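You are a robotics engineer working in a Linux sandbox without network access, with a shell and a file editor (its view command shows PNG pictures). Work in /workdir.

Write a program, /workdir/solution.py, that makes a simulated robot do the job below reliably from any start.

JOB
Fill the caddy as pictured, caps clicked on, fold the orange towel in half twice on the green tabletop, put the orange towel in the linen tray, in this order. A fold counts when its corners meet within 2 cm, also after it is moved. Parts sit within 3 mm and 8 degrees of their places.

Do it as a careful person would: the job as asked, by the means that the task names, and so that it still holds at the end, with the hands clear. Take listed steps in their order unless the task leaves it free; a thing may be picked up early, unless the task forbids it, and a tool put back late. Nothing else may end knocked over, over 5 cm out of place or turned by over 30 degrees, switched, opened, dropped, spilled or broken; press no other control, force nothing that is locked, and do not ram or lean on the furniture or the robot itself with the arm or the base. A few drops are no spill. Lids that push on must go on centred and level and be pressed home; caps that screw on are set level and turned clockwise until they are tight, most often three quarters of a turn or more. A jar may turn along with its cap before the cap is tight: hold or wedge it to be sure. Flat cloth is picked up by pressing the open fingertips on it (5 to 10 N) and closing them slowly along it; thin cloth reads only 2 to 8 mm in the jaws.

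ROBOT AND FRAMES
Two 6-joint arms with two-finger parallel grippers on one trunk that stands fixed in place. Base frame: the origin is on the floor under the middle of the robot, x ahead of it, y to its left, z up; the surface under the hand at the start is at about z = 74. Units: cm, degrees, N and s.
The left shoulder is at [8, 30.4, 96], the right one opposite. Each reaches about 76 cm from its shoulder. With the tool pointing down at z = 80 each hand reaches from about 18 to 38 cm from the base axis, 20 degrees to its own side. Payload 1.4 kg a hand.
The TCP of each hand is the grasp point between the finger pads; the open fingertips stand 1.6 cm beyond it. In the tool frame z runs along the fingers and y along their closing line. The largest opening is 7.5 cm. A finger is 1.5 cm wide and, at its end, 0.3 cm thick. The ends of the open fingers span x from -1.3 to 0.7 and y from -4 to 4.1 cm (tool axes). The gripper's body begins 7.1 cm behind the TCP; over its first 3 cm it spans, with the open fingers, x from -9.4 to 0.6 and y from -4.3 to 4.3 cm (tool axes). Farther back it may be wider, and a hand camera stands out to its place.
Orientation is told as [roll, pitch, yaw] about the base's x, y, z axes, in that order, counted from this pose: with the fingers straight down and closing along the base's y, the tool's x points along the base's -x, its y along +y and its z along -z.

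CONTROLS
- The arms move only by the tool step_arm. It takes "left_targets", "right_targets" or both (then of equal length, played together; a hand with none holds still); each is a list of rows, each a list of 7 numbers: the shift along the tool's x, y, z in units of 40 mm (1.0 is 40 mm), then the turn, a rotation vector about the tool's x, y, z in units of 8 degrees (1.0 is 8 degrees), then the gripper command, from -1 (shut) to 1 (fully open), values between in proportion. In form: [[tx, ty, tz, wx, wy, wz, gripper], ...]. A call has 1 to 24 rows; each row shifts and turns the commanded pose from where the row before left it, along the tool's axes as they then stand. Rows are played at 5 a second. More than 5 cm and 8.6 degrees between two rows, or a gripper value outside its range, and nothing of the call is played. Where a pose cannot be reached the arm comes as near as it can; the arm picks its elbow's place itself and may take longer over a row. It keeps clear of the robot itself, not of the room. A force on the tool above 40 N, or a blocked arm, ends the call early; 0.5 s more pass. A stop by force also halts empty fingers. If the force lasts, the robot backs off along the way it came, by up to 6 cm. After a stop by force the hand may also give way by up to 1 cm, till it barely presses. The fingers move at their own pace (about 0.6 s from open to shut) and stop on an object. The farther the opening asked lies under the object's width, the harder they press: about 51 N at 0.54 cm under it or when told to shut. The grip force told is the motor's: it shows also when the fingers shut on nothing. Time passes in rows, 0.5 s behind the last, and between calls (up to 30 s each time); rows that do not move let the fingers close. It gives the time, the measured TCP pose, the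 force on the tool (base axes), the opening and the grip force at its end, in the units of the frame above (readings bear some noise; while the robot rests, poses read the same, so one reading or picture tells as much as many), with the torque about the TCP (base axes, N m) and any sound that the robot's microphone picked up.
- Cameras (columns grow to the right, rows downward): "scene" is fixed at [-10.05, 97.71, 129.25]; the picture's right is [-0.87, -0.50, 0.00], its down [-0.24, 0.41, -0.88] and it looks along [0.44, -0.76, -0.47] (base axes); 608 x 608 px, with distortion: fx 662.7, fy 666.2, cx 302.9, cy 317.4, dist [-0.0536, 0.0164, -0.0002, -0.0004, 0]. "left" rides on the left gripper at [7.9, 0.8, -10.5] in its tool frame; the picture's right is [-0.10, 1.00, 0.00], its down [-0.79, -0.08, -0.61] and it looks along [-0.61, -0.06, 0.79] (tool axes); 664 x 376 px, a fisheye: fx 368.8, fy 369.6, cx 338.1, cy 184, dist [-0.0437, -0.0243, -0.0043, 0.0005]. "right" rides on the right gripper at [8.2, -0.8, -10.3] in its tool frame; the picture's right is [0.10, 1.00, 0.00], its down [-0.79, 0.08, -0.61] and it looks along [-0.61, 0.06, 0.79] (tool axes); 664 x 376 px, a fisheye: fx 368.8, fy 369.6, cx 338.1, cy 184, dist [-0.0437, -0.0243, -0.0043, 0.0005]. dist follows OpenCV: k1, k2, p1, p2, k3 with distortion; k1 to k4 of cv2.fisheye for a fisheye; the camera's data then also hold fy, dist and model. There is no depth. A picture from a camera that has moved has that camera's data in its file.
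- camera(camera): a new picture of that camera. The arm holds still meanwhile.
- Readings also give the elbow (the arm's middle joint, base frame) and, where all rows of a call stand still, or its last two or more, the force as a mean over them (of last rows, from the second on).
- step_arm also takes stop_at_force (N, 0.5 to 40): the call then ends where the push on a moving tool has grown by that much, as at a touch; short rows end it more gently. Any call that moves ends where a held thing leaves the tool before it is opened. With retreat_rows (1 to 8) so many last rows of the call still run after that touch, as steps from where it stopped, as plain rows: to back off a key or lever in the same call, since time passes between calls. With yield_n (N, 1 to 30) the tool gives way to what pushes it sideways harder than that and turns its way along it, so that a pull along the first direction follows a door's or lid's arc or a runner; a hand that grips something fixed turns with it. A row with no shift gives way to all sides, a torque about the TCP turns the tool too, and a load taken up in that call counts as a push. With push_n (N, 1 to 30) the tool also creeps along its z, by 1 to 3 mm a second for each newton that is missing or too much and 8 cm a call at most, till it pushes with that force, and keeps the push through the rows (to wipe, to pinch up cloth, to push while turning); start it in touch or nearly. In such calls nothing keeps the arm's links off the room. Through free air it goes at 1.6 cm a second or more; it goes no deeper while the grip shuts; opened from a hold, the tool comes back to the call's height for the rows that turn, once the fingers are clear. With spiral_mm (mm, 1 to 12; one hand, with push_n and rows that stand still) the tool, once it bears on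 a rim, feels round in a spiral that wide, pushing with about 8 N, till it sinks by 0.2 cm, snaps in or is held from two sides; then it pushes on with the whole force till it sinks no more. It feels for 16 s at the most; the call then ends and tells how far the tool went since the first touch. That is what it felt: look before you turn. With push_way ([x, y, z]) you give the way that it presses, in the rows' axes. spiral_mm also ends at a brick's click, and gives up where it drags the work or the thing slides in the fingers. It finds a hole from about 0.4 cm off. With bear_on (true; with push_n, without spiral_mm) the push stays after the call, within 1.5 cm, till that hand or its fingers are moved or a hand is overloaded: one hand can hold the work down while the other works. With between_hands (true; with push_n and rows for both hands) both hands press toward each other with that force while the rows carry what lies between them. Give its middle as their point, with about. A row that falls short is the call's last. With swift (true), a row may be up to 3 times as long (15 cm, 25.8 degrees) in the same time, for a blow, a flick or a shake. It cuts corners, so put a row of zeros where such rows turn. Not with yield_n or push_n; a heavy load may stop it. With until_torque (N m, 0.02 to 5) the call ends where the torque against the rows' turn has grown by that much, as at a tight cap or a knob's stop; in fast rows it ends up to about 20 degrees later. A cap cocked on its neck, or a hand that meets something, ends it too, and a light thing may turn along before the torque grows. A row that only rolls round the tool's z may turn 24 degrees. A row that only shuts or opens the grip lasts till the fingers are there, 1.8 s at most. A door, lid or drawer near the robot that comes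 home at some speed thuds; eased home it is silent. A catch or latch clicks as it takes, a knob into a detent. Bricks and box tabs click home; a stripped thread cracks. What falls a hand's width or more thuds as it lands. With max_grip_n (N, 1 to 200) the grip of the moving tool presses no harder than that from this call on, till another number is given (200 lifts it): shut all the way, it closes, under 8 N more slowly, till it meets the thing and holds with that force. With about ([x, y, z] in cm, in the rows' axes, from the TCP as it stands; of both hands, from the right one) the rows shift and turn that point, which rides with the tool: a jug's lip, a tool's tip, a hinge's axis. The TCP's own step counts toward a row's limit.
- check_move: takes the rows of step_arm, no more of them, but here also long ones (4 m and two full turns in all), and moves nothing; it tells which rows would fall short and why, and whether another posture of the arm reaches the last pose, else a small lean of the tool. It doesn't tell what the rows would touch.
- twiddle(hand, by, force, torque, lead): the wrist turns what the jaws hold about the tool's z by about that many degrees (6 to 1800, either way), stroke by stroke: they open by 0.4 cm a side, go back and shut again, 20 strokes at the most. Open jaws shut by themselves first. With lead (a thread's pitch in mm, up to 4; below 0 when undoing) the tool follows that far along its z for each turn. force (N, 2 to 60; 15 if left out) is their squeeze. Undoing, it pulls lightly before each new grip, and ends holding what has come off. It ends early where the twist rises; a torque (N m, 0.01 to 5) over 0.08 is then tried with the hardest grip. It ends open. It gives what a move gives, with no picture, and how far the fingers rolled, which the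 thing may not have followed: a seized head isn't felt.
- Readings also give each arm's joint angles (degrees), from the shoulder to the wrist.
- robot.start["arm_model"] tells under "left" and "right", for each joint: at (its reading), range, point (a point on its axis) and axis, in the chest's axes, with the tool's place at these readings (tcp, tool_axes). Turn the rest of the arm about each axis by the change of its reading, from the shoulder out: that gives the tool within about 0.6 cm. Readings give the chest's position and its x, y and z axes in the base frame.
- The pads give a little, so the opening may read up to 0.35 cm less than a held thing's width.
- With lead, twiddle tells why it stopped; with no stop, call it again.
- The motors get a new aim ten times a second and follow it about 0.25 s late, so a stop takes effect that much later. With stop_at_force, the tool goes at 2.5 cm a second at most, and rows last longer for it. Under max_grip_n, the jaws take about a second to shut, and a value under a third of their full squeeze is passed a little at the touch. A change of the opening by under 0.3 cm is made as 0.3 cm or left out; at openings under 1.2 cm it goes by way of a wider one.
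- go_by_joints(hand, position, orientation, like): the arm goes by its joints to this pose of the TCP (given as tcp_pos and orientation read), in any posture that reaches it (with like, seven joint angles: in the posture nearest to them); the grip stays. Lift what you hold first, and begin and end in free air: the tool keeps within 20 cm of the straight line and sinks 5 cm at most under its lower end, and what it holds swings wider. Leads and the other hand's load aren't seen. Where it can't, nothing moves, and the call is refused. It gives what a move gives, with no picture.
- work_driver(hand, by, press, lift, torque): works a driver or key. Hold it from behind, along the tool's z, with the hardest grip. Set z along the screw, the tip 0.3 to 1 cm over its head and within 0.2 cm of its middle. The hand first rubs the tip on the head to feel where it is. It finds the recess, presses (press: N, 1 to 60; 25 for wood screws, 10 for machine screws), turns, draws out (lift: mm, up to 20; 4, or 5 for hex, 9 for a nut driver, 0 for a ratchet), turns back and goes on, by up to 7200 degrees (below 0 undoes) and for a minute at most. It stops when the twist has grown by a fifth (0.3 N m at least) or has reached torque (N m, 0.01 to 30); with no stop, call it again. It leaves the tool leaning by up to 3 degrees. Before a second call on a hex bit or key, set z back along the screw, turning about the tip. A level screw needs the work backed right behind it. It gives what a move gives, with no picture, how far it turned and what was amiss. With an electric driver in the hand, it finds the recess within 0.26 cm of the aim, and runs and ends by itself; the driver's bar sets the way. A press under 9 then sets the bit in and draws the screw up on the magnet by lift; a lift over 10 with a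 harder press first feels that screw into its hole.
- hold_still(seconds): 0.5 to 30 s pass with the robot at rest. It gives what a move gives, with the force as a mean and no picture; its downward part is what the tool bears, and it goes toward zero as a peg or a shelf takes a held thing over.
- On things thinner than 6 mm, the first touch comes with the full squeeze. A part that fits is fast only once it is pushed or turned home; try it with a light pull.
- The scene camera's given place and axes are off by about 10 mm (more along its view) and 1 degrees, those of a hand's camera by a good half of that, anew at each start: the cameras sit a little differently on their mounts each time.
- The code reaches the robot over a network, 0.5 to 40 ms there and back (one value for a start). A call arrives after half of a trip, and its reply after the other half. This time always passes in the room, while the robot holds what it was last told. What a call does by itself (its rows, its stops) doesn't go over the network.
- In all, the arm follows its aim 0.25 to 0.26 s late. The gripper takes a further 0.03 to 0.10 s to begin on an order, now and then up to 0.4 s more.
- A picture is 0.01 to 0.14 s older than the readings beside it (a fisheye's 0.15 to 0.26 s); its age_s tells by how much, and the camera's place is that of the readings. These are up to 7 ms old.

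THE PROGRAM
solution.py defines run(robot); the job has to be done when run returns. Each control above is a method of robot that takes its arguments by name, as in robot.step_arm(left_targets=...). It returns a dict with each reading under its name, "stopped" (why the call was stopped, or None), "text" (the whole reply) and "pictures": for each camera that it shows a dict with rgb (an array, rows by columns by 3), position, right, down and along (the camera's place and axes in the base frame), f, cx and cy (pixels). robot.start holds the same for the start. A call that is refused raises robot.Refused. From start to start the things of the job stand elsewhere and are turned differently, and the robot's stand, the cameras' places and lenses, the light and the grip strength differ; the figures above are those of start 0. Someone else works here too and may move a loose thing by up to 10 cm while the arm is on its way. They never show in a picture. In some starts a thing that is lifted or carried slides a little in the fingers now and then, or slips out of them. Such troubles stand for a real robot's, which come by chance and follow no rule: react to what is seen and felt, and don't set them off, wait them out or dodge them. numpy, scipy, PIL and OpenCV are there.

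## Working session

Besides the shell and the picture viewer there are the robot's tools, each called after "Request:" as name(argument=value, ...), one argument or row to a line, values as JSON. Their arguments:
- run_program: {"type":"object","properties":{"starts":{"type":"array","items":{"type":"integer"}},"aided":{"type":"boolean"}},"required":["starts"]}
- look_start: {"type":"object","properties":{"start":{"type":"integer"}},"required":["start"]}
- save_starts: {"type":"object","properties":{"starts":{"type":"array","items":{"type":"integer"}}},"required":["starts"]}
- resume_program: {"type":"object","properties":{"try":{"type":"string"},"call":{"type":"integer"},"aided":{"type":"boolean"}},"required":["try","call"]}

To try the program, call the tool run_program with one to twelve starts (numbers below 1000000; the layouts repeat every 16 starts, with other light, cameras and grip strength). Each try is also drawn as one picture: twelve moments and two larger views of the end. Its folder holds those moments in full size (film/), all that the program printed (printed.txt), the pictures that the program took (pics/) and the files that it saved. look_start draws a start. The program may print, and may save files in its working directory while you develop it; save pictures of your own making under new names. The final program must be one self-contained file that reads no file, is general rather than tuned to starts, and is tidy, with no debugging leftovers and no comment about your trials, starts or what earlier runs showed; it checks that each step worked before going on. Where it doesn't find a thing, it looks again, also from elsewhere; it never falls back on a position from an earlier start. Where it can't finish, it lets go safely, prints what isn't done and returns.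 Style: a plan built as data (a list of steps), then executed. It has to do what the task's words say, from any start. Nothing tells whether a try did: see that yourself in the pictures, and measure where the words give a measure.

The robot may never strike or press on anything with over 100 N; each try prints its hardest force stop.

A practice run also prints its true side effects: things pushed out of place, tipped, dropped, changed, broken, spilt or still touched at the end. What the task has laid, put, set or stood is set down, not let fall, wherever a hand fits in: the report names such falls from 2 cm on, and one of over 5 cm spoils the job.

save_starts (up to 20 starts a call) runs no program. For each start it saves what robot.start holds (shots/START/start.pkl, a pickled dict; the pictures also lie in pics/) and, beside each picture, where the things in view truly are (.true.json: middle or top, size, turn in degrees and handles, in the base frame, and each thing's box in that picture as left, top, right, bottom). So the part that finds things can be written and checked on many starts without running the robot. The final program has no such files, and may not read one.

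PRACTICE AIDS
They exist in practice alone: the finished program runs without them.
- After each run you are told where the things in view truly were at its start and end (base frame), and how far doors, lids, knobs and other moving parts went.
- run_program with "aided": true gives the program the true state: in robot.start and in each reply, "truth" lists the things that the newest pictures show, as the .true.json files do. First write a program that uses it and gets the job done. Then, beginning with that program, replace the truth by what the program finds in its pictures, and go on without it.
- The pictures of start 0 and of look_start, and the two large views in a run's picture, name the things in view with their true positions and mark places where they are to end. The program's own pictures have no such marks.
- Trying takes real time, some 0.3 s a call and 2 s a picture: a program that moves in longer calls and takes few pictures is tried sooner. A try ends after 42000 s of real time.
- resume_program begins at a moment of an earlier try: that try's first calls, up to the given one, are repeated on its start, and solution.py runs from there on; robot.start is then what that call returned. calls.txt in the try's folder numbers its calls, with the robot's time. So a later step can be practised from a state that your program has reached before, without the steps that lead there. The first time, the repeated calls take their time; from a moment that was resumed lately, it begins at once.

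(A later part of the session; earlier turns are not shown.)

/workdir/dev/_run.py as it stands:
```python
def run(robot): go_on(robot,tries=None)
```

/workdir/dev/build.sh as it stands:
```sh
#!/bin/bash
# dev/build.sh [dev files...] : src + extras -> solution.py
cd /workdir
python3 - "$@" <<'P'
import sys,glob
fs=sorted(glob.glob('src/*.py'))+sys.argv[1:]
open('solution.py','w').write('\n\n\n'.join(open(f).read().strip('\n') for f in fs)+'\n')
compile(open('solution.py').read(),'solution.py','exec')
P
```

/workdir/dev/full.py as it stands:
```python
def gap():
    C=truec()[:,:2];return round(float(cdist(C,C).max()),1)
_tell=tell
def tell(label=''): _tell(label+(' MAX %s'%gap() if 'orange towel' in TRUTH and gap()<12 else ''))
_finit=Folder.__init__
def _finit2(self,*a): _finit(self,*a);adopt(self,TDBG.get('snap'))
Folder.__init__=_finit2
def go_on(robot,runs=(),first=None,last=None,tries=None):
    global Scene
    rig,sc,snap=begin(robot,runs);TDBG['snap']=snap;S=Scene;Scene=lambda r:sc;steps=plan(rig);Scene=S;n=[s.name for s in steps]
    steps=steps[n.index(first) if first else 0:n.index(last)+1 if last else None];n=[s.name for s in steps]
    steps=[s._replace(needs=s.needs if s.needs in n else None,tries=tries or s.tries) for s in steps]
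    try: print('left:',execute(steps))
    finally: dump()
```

```bash
cd /workdir; python3 dev/f1.py | grep ^092 | sed 's/held([^)]*)//g'; python3 dev/f3.py 092 | grep -v "across\|spine"; for r in 80 81 82 83 86 90; do echo "=== $r"; sed -n '/STEP spread/,$p' runs/092_start$r/log.txt | grep "overhangs\|##\|breadth\|STEP\| folded \| patted" | sed -e 's/overhangs \(.\)[a-z]* \[([0-9]*, \([^)]*\)), ([0-9]*, \([^)]*\))\]/\1(\2,\3)/' -e 's/^ *\[\([0-9]*\) c[0-9]*\] STEP/\n\1/' -e 's/^ *\[[^]]*\] //' -e 's/s[0-9]* \(folded\|patted\).*/\1/' -e 's/breadth //' -e 's/ step /s/' -e 's/the towel//' | tr '\n' ' ' | sed 's/ \([0-9]* spread\)/\n\1/g'; echo; done
```

```text
092_start80 | w 0.32/0.32  short 2.7 -> out -0.8 al 1.3 z 1.0 flap 1.7 | w 0.40/0.40  short 3.2 -> out -0.2 al 0.6 z 0.9 flap 2.8 idx 0 1
092_start81 | w 0.40/0.40  short 4.1 -> out -0.4 al 1.4 z 1.6 flap 3.9 | w 0.40/0.39  short 3.8 -> out 0.3 al 1.3 z 1.1 flap 4.2 idx 3 2
092_start81 | w 0.38/0.38  short 3.5 -> out -1.5 al 0.8 z 2.7 flap 2.5 | w 0.40/0.39  short 3.4 -> out -0.5 al 1.7 z 1.2 flap 2.6 idx 1 0
092_start81 | w 0.46/0.45  short 4.1 -> out -0.5 al 0.8 z 1.7 flap 3.6 | w 0.40/0.38  short 3.7 -> out -0.1 al 1.4 z 2.1 flap 3.5 idx 3 2
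092_start82 | w 0.28/0.28  short 3.2 -> out -0.2 al 0.9 z 1.3 flap 3.0 | w 0.42/0.39  short 3.9 -> out 0.3 al 1.2 z 1.3 flap 4.3 idx 3 2
092_start82 | w 0.39/0.39  short 3.7 -> out -0.0 al 1.1 z 1.5 flap 3.7 | w 0.45/0.42  short 4.2 -> out -0.7 al 1.5 z 1.2 flap 3.5 idx 2 3
092_start83 | w 0.42/0.40  short 4.0 -> out -0.7 al 1.6 z 1.4 flap 3.3 | w 0.44/0.24  short 2.9 -> out -0.4 al 1.3 z 1.2 flap 2.4 idx 3 2
092_start83 | w 0.42/0.37  short 3.7 -> out -0.2 al 0.7 z 1.8 flap 3.7 | w 0.40/0.35  short 3.1 -> out -0.2 al 0.8 z 1.5 flap 2.8 idx 3 2
092_start83 | w 0.40/0.40  short 3.9 -> out -0.3 al 1.8 z 0.7 flap 3.6 | w 0.40/0.40  short 4.1 -> out -0.4 al 1.8 z 2.5 flap 3.6 idx 0 1
092_start86 | w 0.42/0.40  short 4.3 -> out -0.3 al 1.1 z 1.3 flap 3.9 | w 0.42/0.42  short 4.0 -> out 0.1 al 1.2 z 1.8 flap 4.1 idx 0 1
092_start86 | w 0.44/0.42  short 4.7 -> out -1.0 al 1.3 z 2.0 flap 3.7 | w 0.42/0.42  short 3.5 -> out 0.4 al 1.1 z 1.2 flap 4.3 idx 1 0
092_start86 | w 0.42/0.40  short 4.2 -> out -0.4 al 2.1 z 1.1 flap 3.8 | w 0.40/0.38  short 4.0 -> out 0.4 al 1.3 z 1.7 flap 4.3 idx 2 3
092_start90 | w 0.40/0.40  short 4.2 -> out -0.3 al 0.9 z 1.0 flap 3.9 | w 0.37/0.37  short 3.9 -> out 0.2 al 1.3 z 1.1 flap 4.0 idx 0 1
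092_start90 | w 0.44/0.37  short 3.8 -> out -0.1 al 0.9 z 1.2 flap 3.9 | w 0.40/0.37  short 4.1 -> out -0.7 al 1.7 z 1.1 flap 3.3 idx 2 3
092_start90 | w 0.40/0.40  short 3.7 -> out -0.0 al 0.2 z 1.5 flap 3.9 | w 0.42/0.40  short 3.6 -> out -0.4 al 0.9 z 1.2 flap 3.3 idx 2 3
092_start90 | w 0.40/0.40  short 4.2 -> out -0.8 al 1.4 z 2.2 flap 3.4 | w 0.40/0.37  short 3.9 -> out 0.1 al 1.1 z 1.1 flap 4.1 idx 1 0
runs/092_start80/log.txt
  one hand       along  3.1  2.8 -0.3  lat  4.3  4.0 -0.2  up  0.7 -33.5 -35.2  xy 5.6 3d 36.3
runs/092_start81/log.txt
  patted         along  1.2  1.3  0.3  lat -0.2 -0.1  0.1  up  0.7  1.2  2.1  xy 1.3 3d 2.1
  in tray        along  0.5  0.8 -0.5  lat -0.5 -0.6 -0.0  up  0.6  1.2  2.2  xy 1.5 3d 2.3
  taken out      along -0.1 -0.2 -1.4  lat -0.3 -0.1  1.7  up  0.9  1.6  3.4  xy 2.4 3d 4.1
  one hand       along -0.6 -0.9  1.1  lat  1.2  2.9  5.0  up  3.0  3.6  3.9  xy 5.1 3d 6.4
  trailed        along -1.1  1.5  0.9  lat  2.2  2.5  3.7  up  0.1  0.1  0.0  xy 3.8 3d 3.8
  one hand       along -1.5 -0.3 -2.4  lat  2.2  2.4  2.8  up -2.2 -8.1 -8.9  xy 3.7 3d 9.6
  patted         along  1.2  0.8  0.6  lat -0.6  0.9  1.0  up  0.6  1.2  1.9  xy 1.7 3d 2.2
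  patted         along  0.7  1.1 -0.0  lat -0.3 -0.0 -0.2  up  0.8  1.3  2.7  xy 1.1 3d 2.7
  in tray        along  0.2  0.4 -1.0  lat -0.5 -0.2 -0.2  up  0.9  1.5  2.9  xy 1.4 3d 3.1
runs/092_start82/log.txt
  patted         along  0.8  0.3 -0.4  lat -0.3  0.2  0.6  up  0.8  1.1  1.5  xy 1.5 3d 1.7
  in tray        along  0.6  0.7 -0.4  lat -0.7 -0.4  0.2  up  0.8  1.3  1.6  xy 1.3 3d 1.7
  patted         along  0.6  0.4 -0.6  lat  0.1 -1.4 -0.5  up  0.7  2.0  1.8  xy 1.5 3d 2.5
  in tray        along -1.2 -0.9 -2.5  lat  0.3 -1.3  0.1  up  0.8  2.0  1.6  xy 2.5 3d 3.0
runs/092_start83/log.txt
  patted         along  0.8  0.6 -0.5  lat  0.0 -0.5 -0.2  up  0.8  1.3  2.2  xy 1.3 3d 2.3
  in tray        along  0.2  0.3 -0.6  lat -0.1 -0.5 -0.2  up  0.9  1.4  2.3  xy 0.9 3d 2.4
  patted         along  1.6  1.3  0.5  lat -0.3 -0.3 -0.1  up  0.3  0.9  1.8  xy 1.6 3d 1.9
  in tray        along  0.7  0.4 -0.6  lat -0.2  0.1  0.3  up  0.5  1.0  1.8  xy 1.4 3d 1.9
runs/092_start86/log.txt
  patted         along  0.9  1.2 -0.2  lat -0.2 -0.4 -0.3  up  0.6  1.1  1.7  xy 1.4 3d 1.7
  in tray        along  0.3  0.6 -0.9  lat -0.1 -0.0  0.3  up  0.6  1.2  1.6  xy 1.5 3d 1.8
  taken out      along  0.2 -1.2 -2.0  lat -1.7 -0.7  1.0  up  0.0  2.9  3.6  xy 3.5 3d 5.0
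  one hand       along  0.1  4.7  2.7  lat  0.5 -2.4  0.4  up -0.6 -27.9 -36.3  xy 5.4 3d 36.4
  patted         along  1.6  1.4  0.5  lat -0.4 -0.4 -0.6  up  0.5  1.5  2.0  xy 1.6 3d 2.1
  in tray        along  0.8  0.5 -0.5  lat -0.3 -0.2 -0.3  up  0.6  1.6  2.0  xy 1.3 3d 2.1
runs/092_start90/log.txt
  patted         along  0.8  1.2 -0.3  lat -0.3 -0.2  0.1  up  0.5  1.0  1.8  xy 1.5 3d 1.8
  in tray        along -0.4 -0.2 -1.9  lat -0.1  0.2  0.3  up  0.6  1.2  1.9  xy 1.9 3d 2.7
  taken out      along -2.6 -2.4 -4.0  lat  3.1  3.3  4.4  up  1.3  1.9  2.4  xy 5.9 3d 6.4
  one hand       along -2.8 -3.7  0.3  lat  4.3  0.8 -0.4  up -7.3 27.0 47.7  xy 5.6 3d 55.3
  one hand       along -2.8 -2.7  0.2  lat  1.5 -0.8 -0.3  up -7.7 26.9 46.8  xy 3.5 3d 54.6
  patted         along  0.1  0.7 -1.1  lat -0.0  0.4  1.4  up  0.6  1.8  1.6  xy 2.1 3d 2.4
  one hand       along  0.0  1.0 -0.3  lat  1.0  2.6  4.0  up  0.5  2.0  2.1  xy 4.0 3d 4.5
  one hand       along  2.9  1.9 -1.8  lat  0.0  1.5  0.3  up -23.2 -50.3 -40.5  xy 4.7 3d 50.4
  patted         along  1.1  1.2  0.1  lat -0.4 -0.0  0.3  up  0.7  1.4  2.2  xy 1.2 3d 2.2
  in tray        along  0.4  0.6 -1.1  lat -0.7 -0.5  0.2  up  0.8  1.5  2.3  xy 1.8 3d 2.6
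=== 80

115 spread   141 fold  once l(1.63,0.07) r(1.82,0.03) l(3.23,0.3) r(2.54,0.27) l(1.27,0.25) r(1.64,0.29) folded l(0.29,0.37) r(-0.29,0.31)  169 fold  again 14.41s0.0 14.23s0.0 ## fold  again: the towel's edges do not meet 
173 spread  ## spread : something is in the left hand's way 
186 spread  ## spread : something is in the left hand's way 
194 spread  ## spread : something is in the left hand's way 
202 spread  ## spread : something is in the left hand's way 
221 spread  ## spread : the arm did not follow 
234 spread  ## spread : the arm did not follow 
239 spread  ## spread : the arm did not follow 
243 spread  ## spread : the arm did not follow  247 put the tray back  249 put the coin holder back  255 take the hands away ## left: ['spread ', 'fold the towel once', 'fold the towel again', 'put the towel in the tray', 'see that it liefolded 
=== 81

103 spread   186 fold  once l(1.35,0.09) r(1.55,0.29) l(1.57,0.13) r(1.81,0.07) l(-0.07,0.09) r(-0.04,0.16) folded l(-0.84,0.43) r(0.24,-0.07)  198 fold  again 14.75s0.0 15.25s0.0 14.75s0.0 14.75s3.3 patted 16.0s0.0  207 put  in the tray 15.66s0.0  212 see that it liefolded ## see that it liefolded  216 slide the tray aside  220 stand the coin holder aside 
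220 spread  ## spread : the right hand gets no hold of the towel 
227 spread  ## spread : the right hand gets no hold of the towel 
234 spread   261 fold  once l(1.62,0.17) r(1.15,0.14) l(1.27,0.23) r(1.89,0.04) l(-0.18,0.11) r(0.15,0.03) folded l(-1.21,0.89) r(0.6,-0.46)  273 fold  again 14.43s0.0 14.59s1.6 14.43s0.0 14.43s3.3 patted 16.56s0.0 ## fold  again: the towel's edges do not meet 
279 spread   357 fold  once l(-0.05,0.09) r(-0.03,-0.0) l(0.07,0.03) r(-0.08,0.02) folded l(-1.12,0.74) r(0.49,-0.2)  363 fold  again 15.04s0.0 15.23s0.0 15.04s0.0 15.04s3.2 patted 15.95s0.0  372 put  in the tray 15.71s0.0  376 see that it liefolded  380 put the tray back  382 put the coin holder back  388 take the hands away ## left: [] 
=== 82

111 spread  ## spread : the towel will not spread 
220 spread   254 fold  once l(1.2,0.03) r(1.81,0.15) l(1.9,0.07) r(1.64,0.27) l(0.51,0.06) r(-0.09,0.24) folded l(-1.25,1.04) r(-0.12,0.06)  282 fold  again 14.39s0.0 15.27s0.0 14.39s0.0 14.39s0.0 patted 16.03s0.0  291 put  in the tray 15.62s0.0  295 see that it liefolded ## see that it liefolded  299 slide the tray aside  303 stand the coin holder aside 
303 spread   331 fold  once l(1.79,0.14) r(1.61,0.13) l(1.58,0.11) r(1.54,0.27) l(-0.15,0.17) r(0.23,0.27) folded l(-0.95,0.42) r(0.49,-0.05)  343 fold  again 15.1s0.0 14.54s0.0 15.1s0.0 15.1s3.3 patted 14.87s0.0  352 put  in the tray 15.0s0.0  356 see that it liefolded  360 put the tray back  362 put the coin holder back  368 take the hands away ## left: [] 
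=== 83

126 spread   148 fold  once l(1.87,0.3) r(0.89,0.3) l(1.61,0.02) r(1.95,-0.19) l(0.02,0.02) r(0.76,0.03) folded l(-1.03,0.72) r(0.18,-0.03)  160 fold  again 14.59s0.0 14.15s1.2 ## fold  again: the towel's edges do not meet 
163 spread  ## spread : the arm did not follow 
176 spread   221 fold  once l(2.05,0.09) r(1.69,0.02) l(-0.25,0.18) r(-0.16,0.23) l(0.06,0.11) r(-0.27,0.13) folded l(-1.05,0.78) r(-0.06,-0.03)  233 fold  again 14.86s0.0 14.76s0.0 14.86s0.0 14.86s0.0 patted 15.3s0.0  242 put  in the tray 15.64s0.0  246 see that it liefolded ## see that it liefolded  250 slide the tray aside  254 stand the coin holder aside 
254 spread   295 fold  once l(1.92,0.18) r(1.75,0.13) l(1.7,0.22) r(1.57,0.12) l(-0.3,0.26) r(-0.34,0.13) folded l(-0.95,0.7) r(-0.1,-0.07)  307 fold  again 14.87s0.0 14.96s1.2 14.87s0.0 14.87s2.8 patted 15.49s0.0  316 put  in the tray 15.89s0.0  320 see that it liefolded  324 put the tray back  326 put the coin holder back  332 take the hands away ## left: [] 
=== 86

102 spread   116 fold  once l(-0.04,0.21) r(0.02,-0.02) l(-0.13,0.09) r(-0.15,0.01) folded l(-1.1,0.82) r(0.11,0.07)  122 fold  again 14.96s0.0 15.1s0.0 14.96s0.0 14.96s3.3 patted 15.13s1.1  131 put  in the tray 15.51s0.0  135 see that it liefolded ## see that it liefolded  139 slide the tray aside  143 stand the coin holder aside 
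143 spread  ## spread : the right hand cannot reach [32.4 20.2 78.6] 
151 spread   182 fold  once l(1.92,-0.13) r(1.6,0.04) l(-0.06,0.19) r(-0.13,0.1) l(0.1,0.08) r(-0.49,0.07) folded l(-1.24,1.14) r(-0.27,0.25)  202 fold  again 14.34s0.0 ## fold  again: the towel's edges do not meet 
204 spread   252 fold  once l(-0.06,0.2) r(-0.18,0.07) l(-0.33,0.15) r(-0.33,0.13) folded l(-1.01,0.86) r(-0.19,0.12)  258 fold  again 14.75s0.0 14.99s0.0 14.75s0.0 14.75s3.0 patted 14.84s0.0  267 put  in the tray 15.84s0.0  271 see that it liefolded  275 put the tray back  277 put the coin holder back  283 take the hands away ## left: [] 
=== 90

102 spread   116 fold  once l(-0.18,0.07) r(0.04,0.06) l(-0.29,0.03) r(-0.12,0.03) folded l(-1.08,0.69) r(0.02,0.13)  122 fold  again 14.9s0.0 15.42s0.0 14.9s0.0 14.9s1.7 patted 15.77s1.4  131 put  in the tray 16.0s0.0  135 see that it liefolded ## see that it liefolded  139 slide the tray aside  143 stand the coin holder aside 
143 spread  ## spread : the right hand gets no hold of the towel 
150 spread   203 fold  once l(1.48,0.19) r(1.7,0.14) l(1.72,0.04) r(1.53,0.26) l(-0.34,0.07) r(0.19,0.19) folded l(-0.95,0.55) r(0.34,-0.01)  215 fold  again 15.18s0.0 14.32s0.0 ## fold  again: the towel's edges do not meet 
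218 spread   323 fold  once l(1.07,0.24) r(1.74,0.08) l(1.95,-0.0) r(1.41,0.23) l(-0.11,0.09) r(0.0,0.25) folded l(-1.17,0.82) r(0.04,-0.03)  343 fold  again 15.14s0.0 14.39s0.0 15.14s0.0 15.14s3.2 patted 16.65s1.3 ## fold  again: the towel's edges do not meet 
349 spread  ## spread : the right hand gets no hold of the towel 
356 spread   396 fold  once l(-0.27,0.15) r(-0.13,0.25) l(-0.23,0.01) r(-0.28,0.24) folded l(-1.48,0.99) r(0.12,0.02)  402 fold  again 14.99s0.0 15.37s1.3 14.99s0.0 14.99s2.1 patted 15.89s0.0  411 put  in the tray 15.66s0.0  415 see that it liefolded  419 put the tray back  421 put the coin holder back  427 take the hands away ## left: [] 
```

```bash
cd /workdir; wc -l src/*.py; ls runs | tail -20; cat dev/clean.sh; cat dev/fb.sh; cat src/90_plan.py
```

```text
   138 src/10_geometry.py
   350 src/20_arm.py
   310 src/30_vision.py
   104 src/35_things.py
   281 src/40_scene.py
   157 src/50_reach.py
   377 src/60_parts.py
   142 src/70_cloth.py
   138 src/75_hands.py
    50 src/78_bench.py
   551 src/80_towel.py
    62 src/90_plan.py
  2660 total
088_start72
088_start75
089_start73
089_start76
089_start78
089_start79
090_start69
090_start71
090_start77
090_start92
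091_start108
091_start85
091_start87
091_start88
092_start80
092_start81
092_start82
092_start83
092_start86
092_start90
#!/bin/bash
# the final program: src without the logging
cd /workdir
python3 - <<'P'
import glob,re,ast
s='\n\n\n'.join(open(f).read().strip('\n') for f in sorted(glob.glob('src/*.py')))+'\n'
s=''.join(l for l in s.splitlines(True) if not re.match(r'\s*(note|shot|tell)\(',l) and not l.rstrip().endswith('#D'))
t=ast.parse(s);open('solution.py','w').write(s);open('dev/clean.py','w').write(s)
assert not re.search(r'\b(note|shot|tell)\(|TRUTH|__import__',s)
defs=[n.name for n in ast.walk(t) if isinstance(n,(ast.FunctionDef,ast.ClassDef))]+[x.id for n in t.body if isinstance(n,ast.Assign) for g in n.targets for x in ast.walk(g) if isinstance(x,ast.Name)]
print(len(s.splitlines()),'lines; unused:',[d for d in defs if len(re.findall(r'\b'+d+r'\b',s))<2],'long:',[i+1 for i,l in enumerate(s.splitlines()) if len(l)>140])
P
#!/bin/bash
# fb.sh "args of go_on" : the whole program with logging
cd /workdir; echo "def run(robot): go_on(robot,$1)" > dev/_run.py; dev/build.sh dev/dbg.py dev/res.py dev/tdbg.py dev/full.py dev/_run.py
# ---------------------------------------------------------------- the plan

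# A step: its name, how it is done, how the hands are made safe when it fails, how often it may fail,
# the step that it builds on, and the step to go back to when the earlier work has come undone.
Step = namedtuple("Step", "name action recover tries needs restart", defaults=(2, None, None))


def plan(rig):
    scene = Scene(rig)
    filler, folder = Filler(rig, scene), Folder(rig, scene)
    return [
        Step("look over the table", filler.begin, filler.recover),
        *(Step(f"seat the {seat.thing}", functools.partial(filler.fill, seat), filler.recover) for seat in SEATS),
        Step("find the towel", folder.survey, folder.recover),
        Step("slide the tray aside", folder.make_room, folder.recover, 2, "find the towel"),
        Step("stand the coin holder aside", lambda: filler.make_room(folder.needed()), filler.recover, 2, "find the towel"),
        Step("spread the towel", folder.spread, folder.recover, 8, "find the towel"),
        Step("fold the towel once", folder.fold_lengthwise, folder.recover, 8, "spread the towel", "spread the towel"),
        Step("fold the towel again", folder.fold_across, folder.recover, 5, "fold the towel once", "spread the towel"),
        Step("put the towel in the tray", folder.put_in_tray, folder.recover, 5, "fold the towel again", "slide the tray aside"),
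        Step("see that it lies folded", folder.check_in_tray, folder.recover, 5, "put the towel in the tray", "slide the tray aside"),
        Step("put the tray back", folder.put_back, folder.recover),
        Step("put the coin holder back", filler.put_back, filler.recover),
        Step("take the hands away", filler.finish, filler.recover),
    ]


def attempt(name, action):
    """Do something, and return what went wrong, if anything did."""
    try:
        action()
    except Exception as trouble:
        print(f"{name}: {trouble}")
        note(" < ".join(f"{f.name}:{f.lineno}" for f in __import__("traceback").extract_tb(trouble.__traceback__)[::-1]))
        return trouble
    return None


def execute(steps):
    """Work through the steps. Returns the names of those that are not done."""
    names = [step.name for step in steps]
    done, failures, index = {None}, dict.fromkeys(names, 0), 0
    while index < len(steps):
        step, index = steps[index], index + 1
        if step.needs not in done:
            continue
        note("STEP", step.name)
        trouble = attempt(step.name, step.action)
        if trouble is None:
            done.add(step.name)
            continue
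        attempt("let go", step.recover)
        failures[step.name] += 1
        if failures[step.name] < step.tries:
            index = names.index(step.restart if isinstance(trouble, Undone) else step.name)
            done -= set(names[index:])
    return [name for name in names if name not in done]


def run(robot):
    left_over = execute(plan(Rig(robot)))
    print("Not done: " + "; ".join(left_over) if left_over else "All done.")
```

```bash
cd /workdir; sed -n 1,420p src/80_towel.py
```

```text
# ---------------------------------------------------------------- folding the towel

LENGTH, BREADTH = 49.5, 30.0
TRAY_WALL = 10.35

# How far inside the edge a corner and a folded end are pinched, and how far they reach beyond the fingers when let go.
CORNER_DEPTH, CORNER_INSET, CORNER_FLAP = 3.8, 1.5, 3.8
END_DEPTH, END_FLAP = 5.5, 5.35
TIP_DEPTHS = 3.6, 4.5, 6.0

# The widths between which the jaws hold a whole loop of one layer, and the flap of one that has slipped or is held back.
FULL_LOOP, SHORT_FLAP = (0.35, 0.58), 2.7

# The second fold pushes the inner layer out at the end that is moved. The first fold lays it back by about half of that,
# and a little askew, since the cloth then springs round.
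ALLOWANCE, SKEW = 1.7, 0.3

# The hands' ways, as distances and heights: along a lane, over the folding bench, and from the tray's middle.
TRAILING = [(0.3, 38), (0, 59), (0, 54), (0.35, 45), (0.65, 31), (1, 9)]
DOWN_AND_BACK = [(17, 26.8), (7, 22.8), (-1, 16.5), (-3, 12.5), (1, 10), (6, 7)]
INTO_TRAY = [(-22, 7.5), (-14, 9), (-7, 11), (-2, 12), (2, 9), (5, 6), (7.7, 3)]
OUT_OF_TRAY = [(4, -10, 48), (2, 18, 42), (5, 16, 24), (8, 10, 4)]

OVERVIEW = {"left": [(30, 22, 98, 0, -70), (42, 8, 96, -10, 0), (25, 2, 96, 0, -20), (22, 24, 98, 5, 0)],
            "right": [(32, -8, 96, -5, 50), (38, -2, 93, -12, 30), (28, -30, 100, 5, -20), (32, -45, 95, 10, 0),
                      (24, -18, 98, 5, 20), (44, -24, 97, -15, 0), (30, -50, 100, 0, -35), (27, -42, 100, 8, 0)]}

# An end of the folded towel: its frame (a quarter of the towel's breadth from the crease, with x pointing out of the cloth),
# its breadth, and how far inside its corner the edge of an upper layer lies.
End = namedtuple("End", "frame breadth step")

# The long edge of the lower half: its corner on each hand's side, and how far the cloth there bulges over the middle line.
Edge = namedtuple("Edge", "corners bulges")


class Folder:
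    """Spreads the towel with both hands, folds it twice and lays it in the tray."""

    def __init__(self, rig, scene):
        self.rig, self.scene, self.hands = rig, scene, Hands(rig, scene)
        self.arms = self.left, self.right = rig.arms
        self.spreading = self.folding = self.lanes = self.middle = self.tray_was = None
        self.span, self.taken, self.poor_folds = 0.0, {arm: None for arm in self.arms}, 0

    # ---- looking

    def survey(self):
        """Find the tray, the towel and the room to work in."""
        scene, seen = self.scene, []
        for arm in self.arms:
            for count, place in enumerate(OVERVIEW[arm.name]):
                if (count < 6 or not scene.tray.found) and arm.reaches(station(*place)):
                    self.rig.travel(arm, station(*place), 93.0, WIDEST)
                    view = scene.look(arm)
                    seen.append(Silhouette(view))
                    scene.update(view.copy())
            self.hands.stand_by(arm)
        self.middle = Footprint(seen).middle
        self.find_benches()

    def find_benches(self):
        scene, room = self.scene, self.scene.room(self.scene.things["coin holder"])
        self.spreading, self.folding = (find_bench(self.rig, room, patch) for patch in (SPREADING, FOLDING))
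        self.lanes = {arm.name: find_lane(arm, room) for arm in self.arms}
        note("benches", [(T[:2, 3], round(bearing(T[:3, 0])), round(room(apply(T, covered(p))).min(), 1)) for T, p in ((self.spreading, SPREADING), (self.folding, FOLDING))], self.middle, scene.tray.spot)

    def needed(self):
        """Points of the table that the towel will pass over."""
        heap = self.middle + 9 * np.array([heading(way) for way in range(0, 360, 30)])
        lanes = [np.linspace(*lane, 15) for lane in self.lanes.values()]
        return np.vstack([heap, *lanes, apply(self.spreading, covered(SPREADING)), apply(self.folding, covered(FOLDING))])

    def look(self, arm):
        return Silhouette(self.scene.look(arm))

    def view(self, arm, point, yaw, height=CRUISE):
        self.rig.travel(arm, vantage(self.scene, arm, level(point), height, 0, yaw), min(height, CRUISE), WIDEST)
        return self.look(arm)

    def footprint(self):
        """Look at the towel from several sides."""
        seen = []
        for arm, yaws in ((self.right, (10, 75)), (self.left, (-65,))):
            self.hands.stand_by(self.hands.other(arm))
            for yaw in yaws:
                seen.append(self.view(arm, self.middle, yaw, 94.0))
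                self.middle = Footprint(seen).middle
        return Footprint(seen)

    def find_folded(self, length):
        """The frame of the folded towel, with x towards its open side. It has to be a rectangle of some length."""
        self.hands.stand_by(self.left)
        seen = []
        for yaw in (0, 35, -25):
            seen.append(self.view(self.right, self.middle - 3 * heading(yaw), yaw, 89 + length / 5))
            middle, along, size, filled = Footprint(seen).rectangle()
            note("rectangle", middle, along, size, filled)
            self.middle = middle
            if abs(size[0] - length - 0.5) < 3.5 and abs(size[1] - BREADTH / 2 - 1.5) < 3.5 and filled > 0.8:
                return on_table(*middle[:2], wrap(bearing(along) + 90, 180))
        raise Undone("the towel does not lie folded")

    # ---- holding

    def corner_pinch(self, arm, corner, edge):
        """The pinch that takes a corner over its first or second edge."""
        along = corner.edges[edge]
        into = (1 - 2 * edge) * cross(UP, along)
        point = corner.point + CORNER_DEPTH * into + CORNER_INSET * along
        return self.hands.plan(arm, point, -into, CORNER_DEPTH + 1.2, [bearing(along)] if edge == (arm is self.right) else None, 0)

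    def take_corner(self, arm, corner):
        """Pinch up a corner after a close look, if possible over the edge that runs towards the other hand."""
        best = int(arm is self.right)
        for edge in (best, 1 - best):
            pinch = self.corner_pinch(arm, corner, edge)
            if pinch is not None:
                self.hands.hover(arm, pinch, 2.5)
                corner = self.look(arm).corner_near(corner.point, 2.0, 0.9) or corner
                self.taken[arm] = corner if edge == best else None
                if self.hands.pinch(arm, self.corner_pinch(arm, corner, edge) or pinch):
                    return True
        return False

    def take_tip(self, arm, tip, out):
        """Pinch up as little as will hold of a part of the towel that sticks out some way. Returns whether the hand has it."""
        self.taken[arm] = None
        for depth in TIP_DEPTHS:
            pinch = self.hands.plan(arm, tip - depth * out, out, depth + 1.2, pitch=-5)
            if pinch is None:
                break
            self.hands.hover(arm, pinch, 4.0)
            border = self.look(arm).border()
            border = border[np.linalg.norm(border - tip, axis=1) < 5]
            if len(border) == 0:
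                raise Trouble("the towel has been moved")
            tip = border[border @ out > (border @ out).max() - 0.3].mean(axis=0)
            if self.hands.pinch(arm, self.hands.plan(arm, tip - depth * out, out, depth + 1.2, pitch=-5) or pinch):
                return True
        return False

    def take_end(self, arm, footprint, way):
        """Pinch the towel up where it reaches farthest some way."""
        room = self.scene.room()
        ends = [end for end in footprint.ends_towards(way) if room(end[None])[0] > 1.5]
        if not any(self.take_tip(arm, end, unit(footprint.outward(end) + way)) for end in ends[:8]):
            raise Trouble(f"the {arm.name} hand gets no hold of the towel")

    def held(self, bench, ahead, height, slack=0.0):
        """Both hands' poses with the towel between them, over a bench."""
        poses = {}
        for arm in self.arms:
            tip = apply(bench, (ahead, arm.side * (self.span - slack) / 2, height))
            yaw = bearing(bench[:3, 0]) - (90 * arm.side if self.taken[arm] else 0)
            poses[arm] = hand_at(tip, within_twist(arm, tip, yaw))
        return poses

    def carry(self, stages, step=2.5, **options):
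        self.hands.steer({arm: [stage[arm] for stage in stages] for arm in stages[0]}, step, **options)
        if not all(map(self.hands.holds, stages[0])):
            raise Trouble("the towel has left the fingers")

    def between_hands(self):
        return norm(tip_of(self.left) - tip_of(self.right))

    def stretch(self):
        """Lift the towel and draw the hands apart until it holds them back."""
        self.span = max(self.between_hands(), 24.0)
        self.carry([{arm: shifted(arm.pose(), 10 * UP) for arm in self.arms}, self.held(self.spreading, 2, 34)])
        while self.span - self.between_hands() < 1.2 and self.span < 60:
            self.span += 2.5
            self.carry([self.held(self.spreading, 2, 34)], rest=1)
        note("span", self.span, self.between_hands())
        self.span = self.between_hands() + 0.5

    def recover(self):
        """Leave the hands empty and high. What they hold is lowered onto the table first."""
        for arm in self.arms:
            if arm.adrift:
                self.rig.rise(arm, arm.pose()[2, 3] + 3)
        holding = [arm for arm in self.arms if self.hands.holds(arm)]
        try:
            if len(holding) == 1:
                self.hands.stand_by(self.hands.other(holding[0]))
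            if any(tip_of(arm)[2] > TABLE_Z + 5 for arm in holding):
                self.span, height = min(self.between_hands(), 30.0), tip_of(holding[0])[2] - TABLE_Z
                stages = self.held(self.spreading, -2, max(height, 15)), self.held(self.spreading, 12, 4)
                self.hands.steer({arm: [stage[arm] for stage in stages] for arm in holding})
        finally:
            self.rig.set_jaws(self.arms, 5.0, rest=3)
            for arm in self.arms:
                self.rig.rise(arm, CRUISE)

    # ---- spreading

    def trail(self, arm):
        """Let the towel hang from one hand, so that it untwists, and draw it out on the table, lowest corner first."""
        (start, end), stages = self.lanes[arm.name], []
        self.hands.stand_by(self.hands.other(arm))
        for share, height in TRAILING:
            tip = start + share * (end - start) + height * UP
            stages.append({arm: hand_at(tip, within_twist(arm, tip, -45 * arm.side))})
        lifted = {arm: shifted(arm.pose(), 14 * UP + 0.4 * (self.middle - level(tip_of(arm))))}
        self.carry([lifted, *stages[:2]], 3.0, rest=12)
        shot("one hand")
        self.carry(stages[2:], 2.0, rest=1)
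        self.middle = (start + end) / 2
        tell("trailed")

    def lay_out(self, hang):
        """Draw the hanging towel down onto the table, so that its free corners trail and lie flat."""
        bench, narrower = self.spreading, max(1.5, self.span - 40)
        self.carry([self.held(bench, -12, hang + 4, 1.5)], rest=6)
        shot("hang")
        self.carry([self.held(bench, -12, hang + 2, 1.5), self.held(bench, 6, hang - 4, 1.5),
                    self.held(bench, 15, hang - 12, 1 + narrower / 3), self.held(bench, 15, 4, narrower)], 2.0, rest=1)
        shot("laid")

    def release(self, arm):
        self.rig.set_jaws([arm], 5.0, rest=3)
        self.hands.steer({arm: [shifted(arm.pose(), 11 * UP)]}, opening=WIDEST)

    def trailing_corner(self, arm):
        """A plain corner that points back on a hand's side of the bench, or None."""
        bench = self.spreading
        for ahead, aside in ((-5, 20), (5, 15)):
            expected = apply(bench, (ahead, arm.side * aside, 0))
            self.rig.travel(arm, vantage(self.scene, arm, expected, CRUISE, 0, -30 * arm.side), 88.0, WIDEST)
            corner = self.look(arm).corner_near(expected, 13.0, 1.1, lambda c: inward(c) @ bench[:3, 0] > -0.1)
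            if corner:
                return corner
        return None

    def take_tail(self, arm, start, end):
        """Take the tail of the towel, which lies drawn out from one point towards another."""
        seen = [self.view(arm, start + share * (end - start), -yaw * arm.side) for share, yaw in ((0.35, 50), (0.2, 20))]
        self.take_end(arm, Footprint(seen), unit(start - end))

    def change_over(self, arm, clear=9.0, beyond=0.0):
        """Let go, and take the corner that trails on the hand's side, if it lies clear and far enough from the other hand."""
        self.release(arm)
        corner = self.trailing_corner(arm)
        if corner is None or corner.clear < clear or norm(corner.point - tip_of(self.hands.other(arm))) < beyond:
            return False
        return self.take_corner(arm, corner)

    def has_long_edge(self):
        """Whether the hands hold one layer each, taken at the two ends of a long edge that lay flat."""
        left, right = self.taken[self.left], self.taken[self.right]
        if left is None or right is None or max(arm.width for arm in self.arms) > FULL_LOOP[1]:
            return False
        edge = right.point - left.point
        plain = max(left.flaw, right.flaw) < 0.62 and min(left.clear, right.clear) > 8
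        straight = min(left.edges[0] @ unit(edge), -right.edges[1] @ unit(edge)) > 0.9
        return plain and straight and abs(norm(edge) - LENGTH) < 2.5 and abs(self.span + 1.7 - LENGTH) < 2.5

    def take_first(self):
        """Take the lying towel by its left end."""
        footprint = self.footprint()
        left_end, right_end = sorted(footprint.ends(), key=lambda end: -end[1])
        self.hands.stand_by(self.right)
        self.rig.travel(self.left, vantage(self.scene, self.left, left_end, 86.0, 0, -50), 88.0, WIDEST)
        corner = self.look(self.left).corner_near(left_end, 5.0, 1.2)
        if corner is None or not self.take_corner(self.left, corner):
            self.take_end(self.left, footprint, unit(unit(left_end - right_end) + vec(0, 0.3, 0)))

    def spread(self):
        self.take_first()
        self.seek_long_edge()

    def seek_long_edge(self, turn_over=False):
        """Get the two corners of a long edge into the hands.

        The lowest point of a hanging towel is a corner, so taking it in turns leads to a diagonal. When that is
        laid out, the other corners trail on two flaps, and changing over to the upper one gives a long edge.
        From then on both hands change over, which turns the towel over each time, until they have a good hold
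        of an edge that lay flat.
        """
        older, poor_holds = self.right, itertools.count(1)
        for count in range(16):
            if not all(map(self.hands.holds, self.arms)):
                older = next(filter(self.hands.holds, self.arms))
                self.trail(older)
                self.take_tail(self.hands.other(older), *self.lanes[older.name])
            self.middle = apply(self.spreading, (8, 0, 0))
            self.stretch()
            if self.has_long_edge() and (count % 2 or not turn_over):
                if min(arm.width for arm in self.arms) > FULL_LOOP[0] or next(poor_holds) > 2:
                    return
            diagonal = self.span > LENGTH + 1.5
            self.lay_out(22.0 if diagonal else 25.0)
            if diagonal:
                if not self.change_over(self.right, 17.0):
                    self.take_tail(self.right, *apply(self.spreading, [(18, -29, 0), (6, 5, 0)]))
                    self.change_over(self.left)
            elif self.span < LENGTH - 8:
                self.release(older)
            elif self.change_over(older):
                self.change_over(self.hands.other(older), beyond=LENGTH - 7)
        raise Trouble("the towel will not spread")

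    # ---- the first fold

    def over(self, edge, short, height, slack=0.0):
        """The pinches from which the held edge would fall some way short of the edge on the table."""
        middle, along = sum(edge.corners.values()) / 2, unit(edge.corners[self.left] - edge.corners[self.right])
        out, pinches = cross(along, UP), {}
        for arm in self.arms:
            flap = CORNER_FLAP if short or (arm.width > FULL_LOOP[0] and edge.bulges[arm] < 0.3) else SHORT_FLAP
            aside = (self.span - slack) / 2 * along + SKEW * out
            point = middle - (flap + short) * out + ALLOWANCE * along + arm.side * aside + height * UP
            pinches[arm] = Pinch(point, out, 6.0, within_twist(arm, point, bearing(-arm.side * along)), 0, 0)
        return pinches

    def carry_to(self, pinches, step):
        self.carry([{arm: Hands.pinching(pinch, 0.0) for arm, pinch in pinches.items()}], step, rest=2)

    def overhangs(self, arm, shown, corners):
        """How far the cloth on a hand's side reaches beyond the lower half: over the middle line, and over the edge."""
        along = unit(corners[self.hands.other(arm)] - corners[arm])
        inside, out = np.array([along, arm.side * cross(UP, along)]) @ (shown.border() - corners[arm]).T
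        sides = -out[(np.abs(inside - 4.8) < 1.2) & (out < -8)] - BREADTH / 2, out[(np.abs(inside - 3) < 1.2) & (out > -5)]
        note("overhangs", arm.name, [(len(side), round(float(np.median(side)), 2)) for side in sides if len(side)])
        return [np.median(side) if len(side) else 0.0 for side in sides]

    def find_edge(self, expected, within):
        """The long edge that lies on the table with its corners near two points, or None."""
        seen = {arm: self.look(arm) for arm in self.arms}
        corners = {arm: seen[arm].corner_near(expected[arm], within, 0.95) for arm in self.arms}
        if None in corners.values() or abs(norm(corners[self.left].point - corners[self.right].point) - LENGTH) > 2.5:
            return None
        corners = {arm: corner.point for arm, corner in corners.items()}
        return Edge(corners, {arm: self.overhangs(arm, seen[arm], corners)[0] for arm in self.arms})

    def lay_lower_half(self):
        """Lay the lower half of the hanging towel on the table, towards the robot. Returns its long edge."""
        bench = self.folding
        self.middle = apply(bench, (BREADTH / 4, 0, 0))
        for sink in (0.0, 0.8, -0.8):
            self.carry([self.held(bench, 17, BREADTH)], hinged=True, rest=6)
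            shot("hang")
            self.carry([self.held(bench, ahead, height - sink) for ahead, height in DOWN_AND_BACK], 1.5, hinged=True, rest=2)
            shot("back")
            edge = self.find_edge({arm: apply(bench, (BREADTH / 2, arm.side * LENGTH / 2, 0)) for arm in self.arms}, 6.0)
            if edge:
                return edge
            self.carry([self.held(bench, 6, 20)], hinged=True)
        raise Undone("the towel's corners do not lie flat")

    def judge(self, *excesses):
        """Reject a fold that exceeds one of its limits. After two poor folds the limits widen."""
        if max(excesses) > 0.4 * max(0, self.poor_folds - 1):
            self.poor_folds += 1
            raise Undone("the towel's edges do not meet")

    def fold_lengthwise(self):
        """Bring the held edge onto the other long edge. A towel that bulges instead of creasing is turned over first."""
        if not all(map(self.hands.holds, self.arms)):
            raise Undone("the towel is not in the hands")
        edge = self.lay_lower_half()
        if min(edge.bulges.values()) > 0.5:
            self.seek_long_edge(turn_over=True)
            edge = self.lay_lower_half()
        self.carry_to(self.over(edge, 2.0, 3.5), 1.0)
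        edge = self.find_edge(edge.corners, 2.0) or edge
        pinches = self.over(edge, 0.0, 1.9, 0.8 * (self.span - self.between_hands()))
        self.carry_to(pinches, 0.7)
        tell("there")
        self.hands.let_go(pinches)
        shot("folded")
        self.hands.steer({arm: [shifted(arm.pose(), 3 * UP + 3 * pinch.out)] for arm, pinch in pinches.items()}, rest=2)
        sides = [self.overhangs(arm, self.look(arm), edge.corners) for arm in self.arms]
        self.judge(*(max(bulge - 1.6, beyond - 1.6) for bulge, beyond in sides))

    # ---- the second fold

    def yaw_at(self, end):
        """The way to the open side of the folded towel, from the frame of an end."""
        return bearing(end[:3, 1] * (end[:3, 1] @ self.folding[:3, 0]))

    def astride(self, end, out, height, yaw=None):
        """The hand over the middle line of the folded towel, closing along it."""
        return hand_at(apply(end, (out, 0, height)), self.yaw_at(end) if yaw is None else yaw)

    def find_end(self, guess, within, layers=2, breadth=None):
        """An end of the folded towel near a guess at its frame, or None. With the breadth given, the crease need not show."""
        shown, side = Silhouette(self.scene.look(self.right), layers * CLOTH), np.sign(guess[:3, 1] @ self.folding[:3, 0])
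        (x, y, _), (seam_x, seam_y, _) = ((apply(inverse(guess), points) * (1, side, 1) + (0, BREADTH / 4, 0)).T
                                          for points in (shown.border(), shown.seams()))
        across, near = x[(np.abs(x) < within) & (np.abs(y - 9) < 4.5)], np.abs(x + 4) < 2.5
        open_side = y[near & (np.abs(y - BREADTH / 2 - 0.5) < within + 1)]
        crease = y[near & (np.abs(y) < within)] if breadth is None else open_side - breadth
        note("end", guess[:2, 3], [(len(v), np.percentile(v, (10, 50, 90))) for v in (across, open_side, crease) if len(v)])
        if min(len(across), len(open_side), len(crease)) < 8:
            return None
        across, open_side, crease = map(np.median, (across, open_side, crease))
        depths = np.minimum(across - seam_x, open_side - seam_y)[(seam_y > open_side - 3.3) & (seam_x > -15)]
        note("breadth", round(open_side - crease, 2), "step", round(depths.max(initial=0), 1))
        return End(guess @ pose((across, side * crease, 0)), open_side - crease, depths.max(initial=0))

    def inspect_end(self, guess, layers):
        """Find an end of the folded towel, and see that its edges meet. Each poor fold makes it less strict."""
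        for back in (6.5, 10):
            above = shifted(self.astride(guess, -2.5, 9), -back * heading(self.yaw_at(guess)))
            self.rig.travel(self.right, leant_out(self.right, above, hinged=True), 86.0, WIDEST)
            end = self.find_end(guess, 3.5, layers)
            if end:
                self.judge(abs(end.breadth - BREADTH / 2 - 0.35) - 1.0, end.step - 2.5)
                return end
        raise Trouble("the towel has been moved")

    def take_middle_of(self, guess, layers):
        """Look at an end of the folded towel and pinch it up. Returns where it was."""
        arm, end = self.right, self.inspect_end(guess, layers).frame
        pinches = (self.hands.plan(arm, apply(end, (-END_DEPTH, 0, 0)), end[:3, 0], opening, [self.yaw_at(end)], 0, layers)
                   for opening in (WIDEST, 7.0, 6.5, 6.1))
        pinch = next(filter(None, pinches), None)
        if pinch is None:
            raise Undone("the hand has no room beside the towel")
        self.hands.steer({arm: [shifted(Hands.pinching(pinch, pinch.opening), 3.5 * UP)]}, opening=pinch.opening, rest=1)
```

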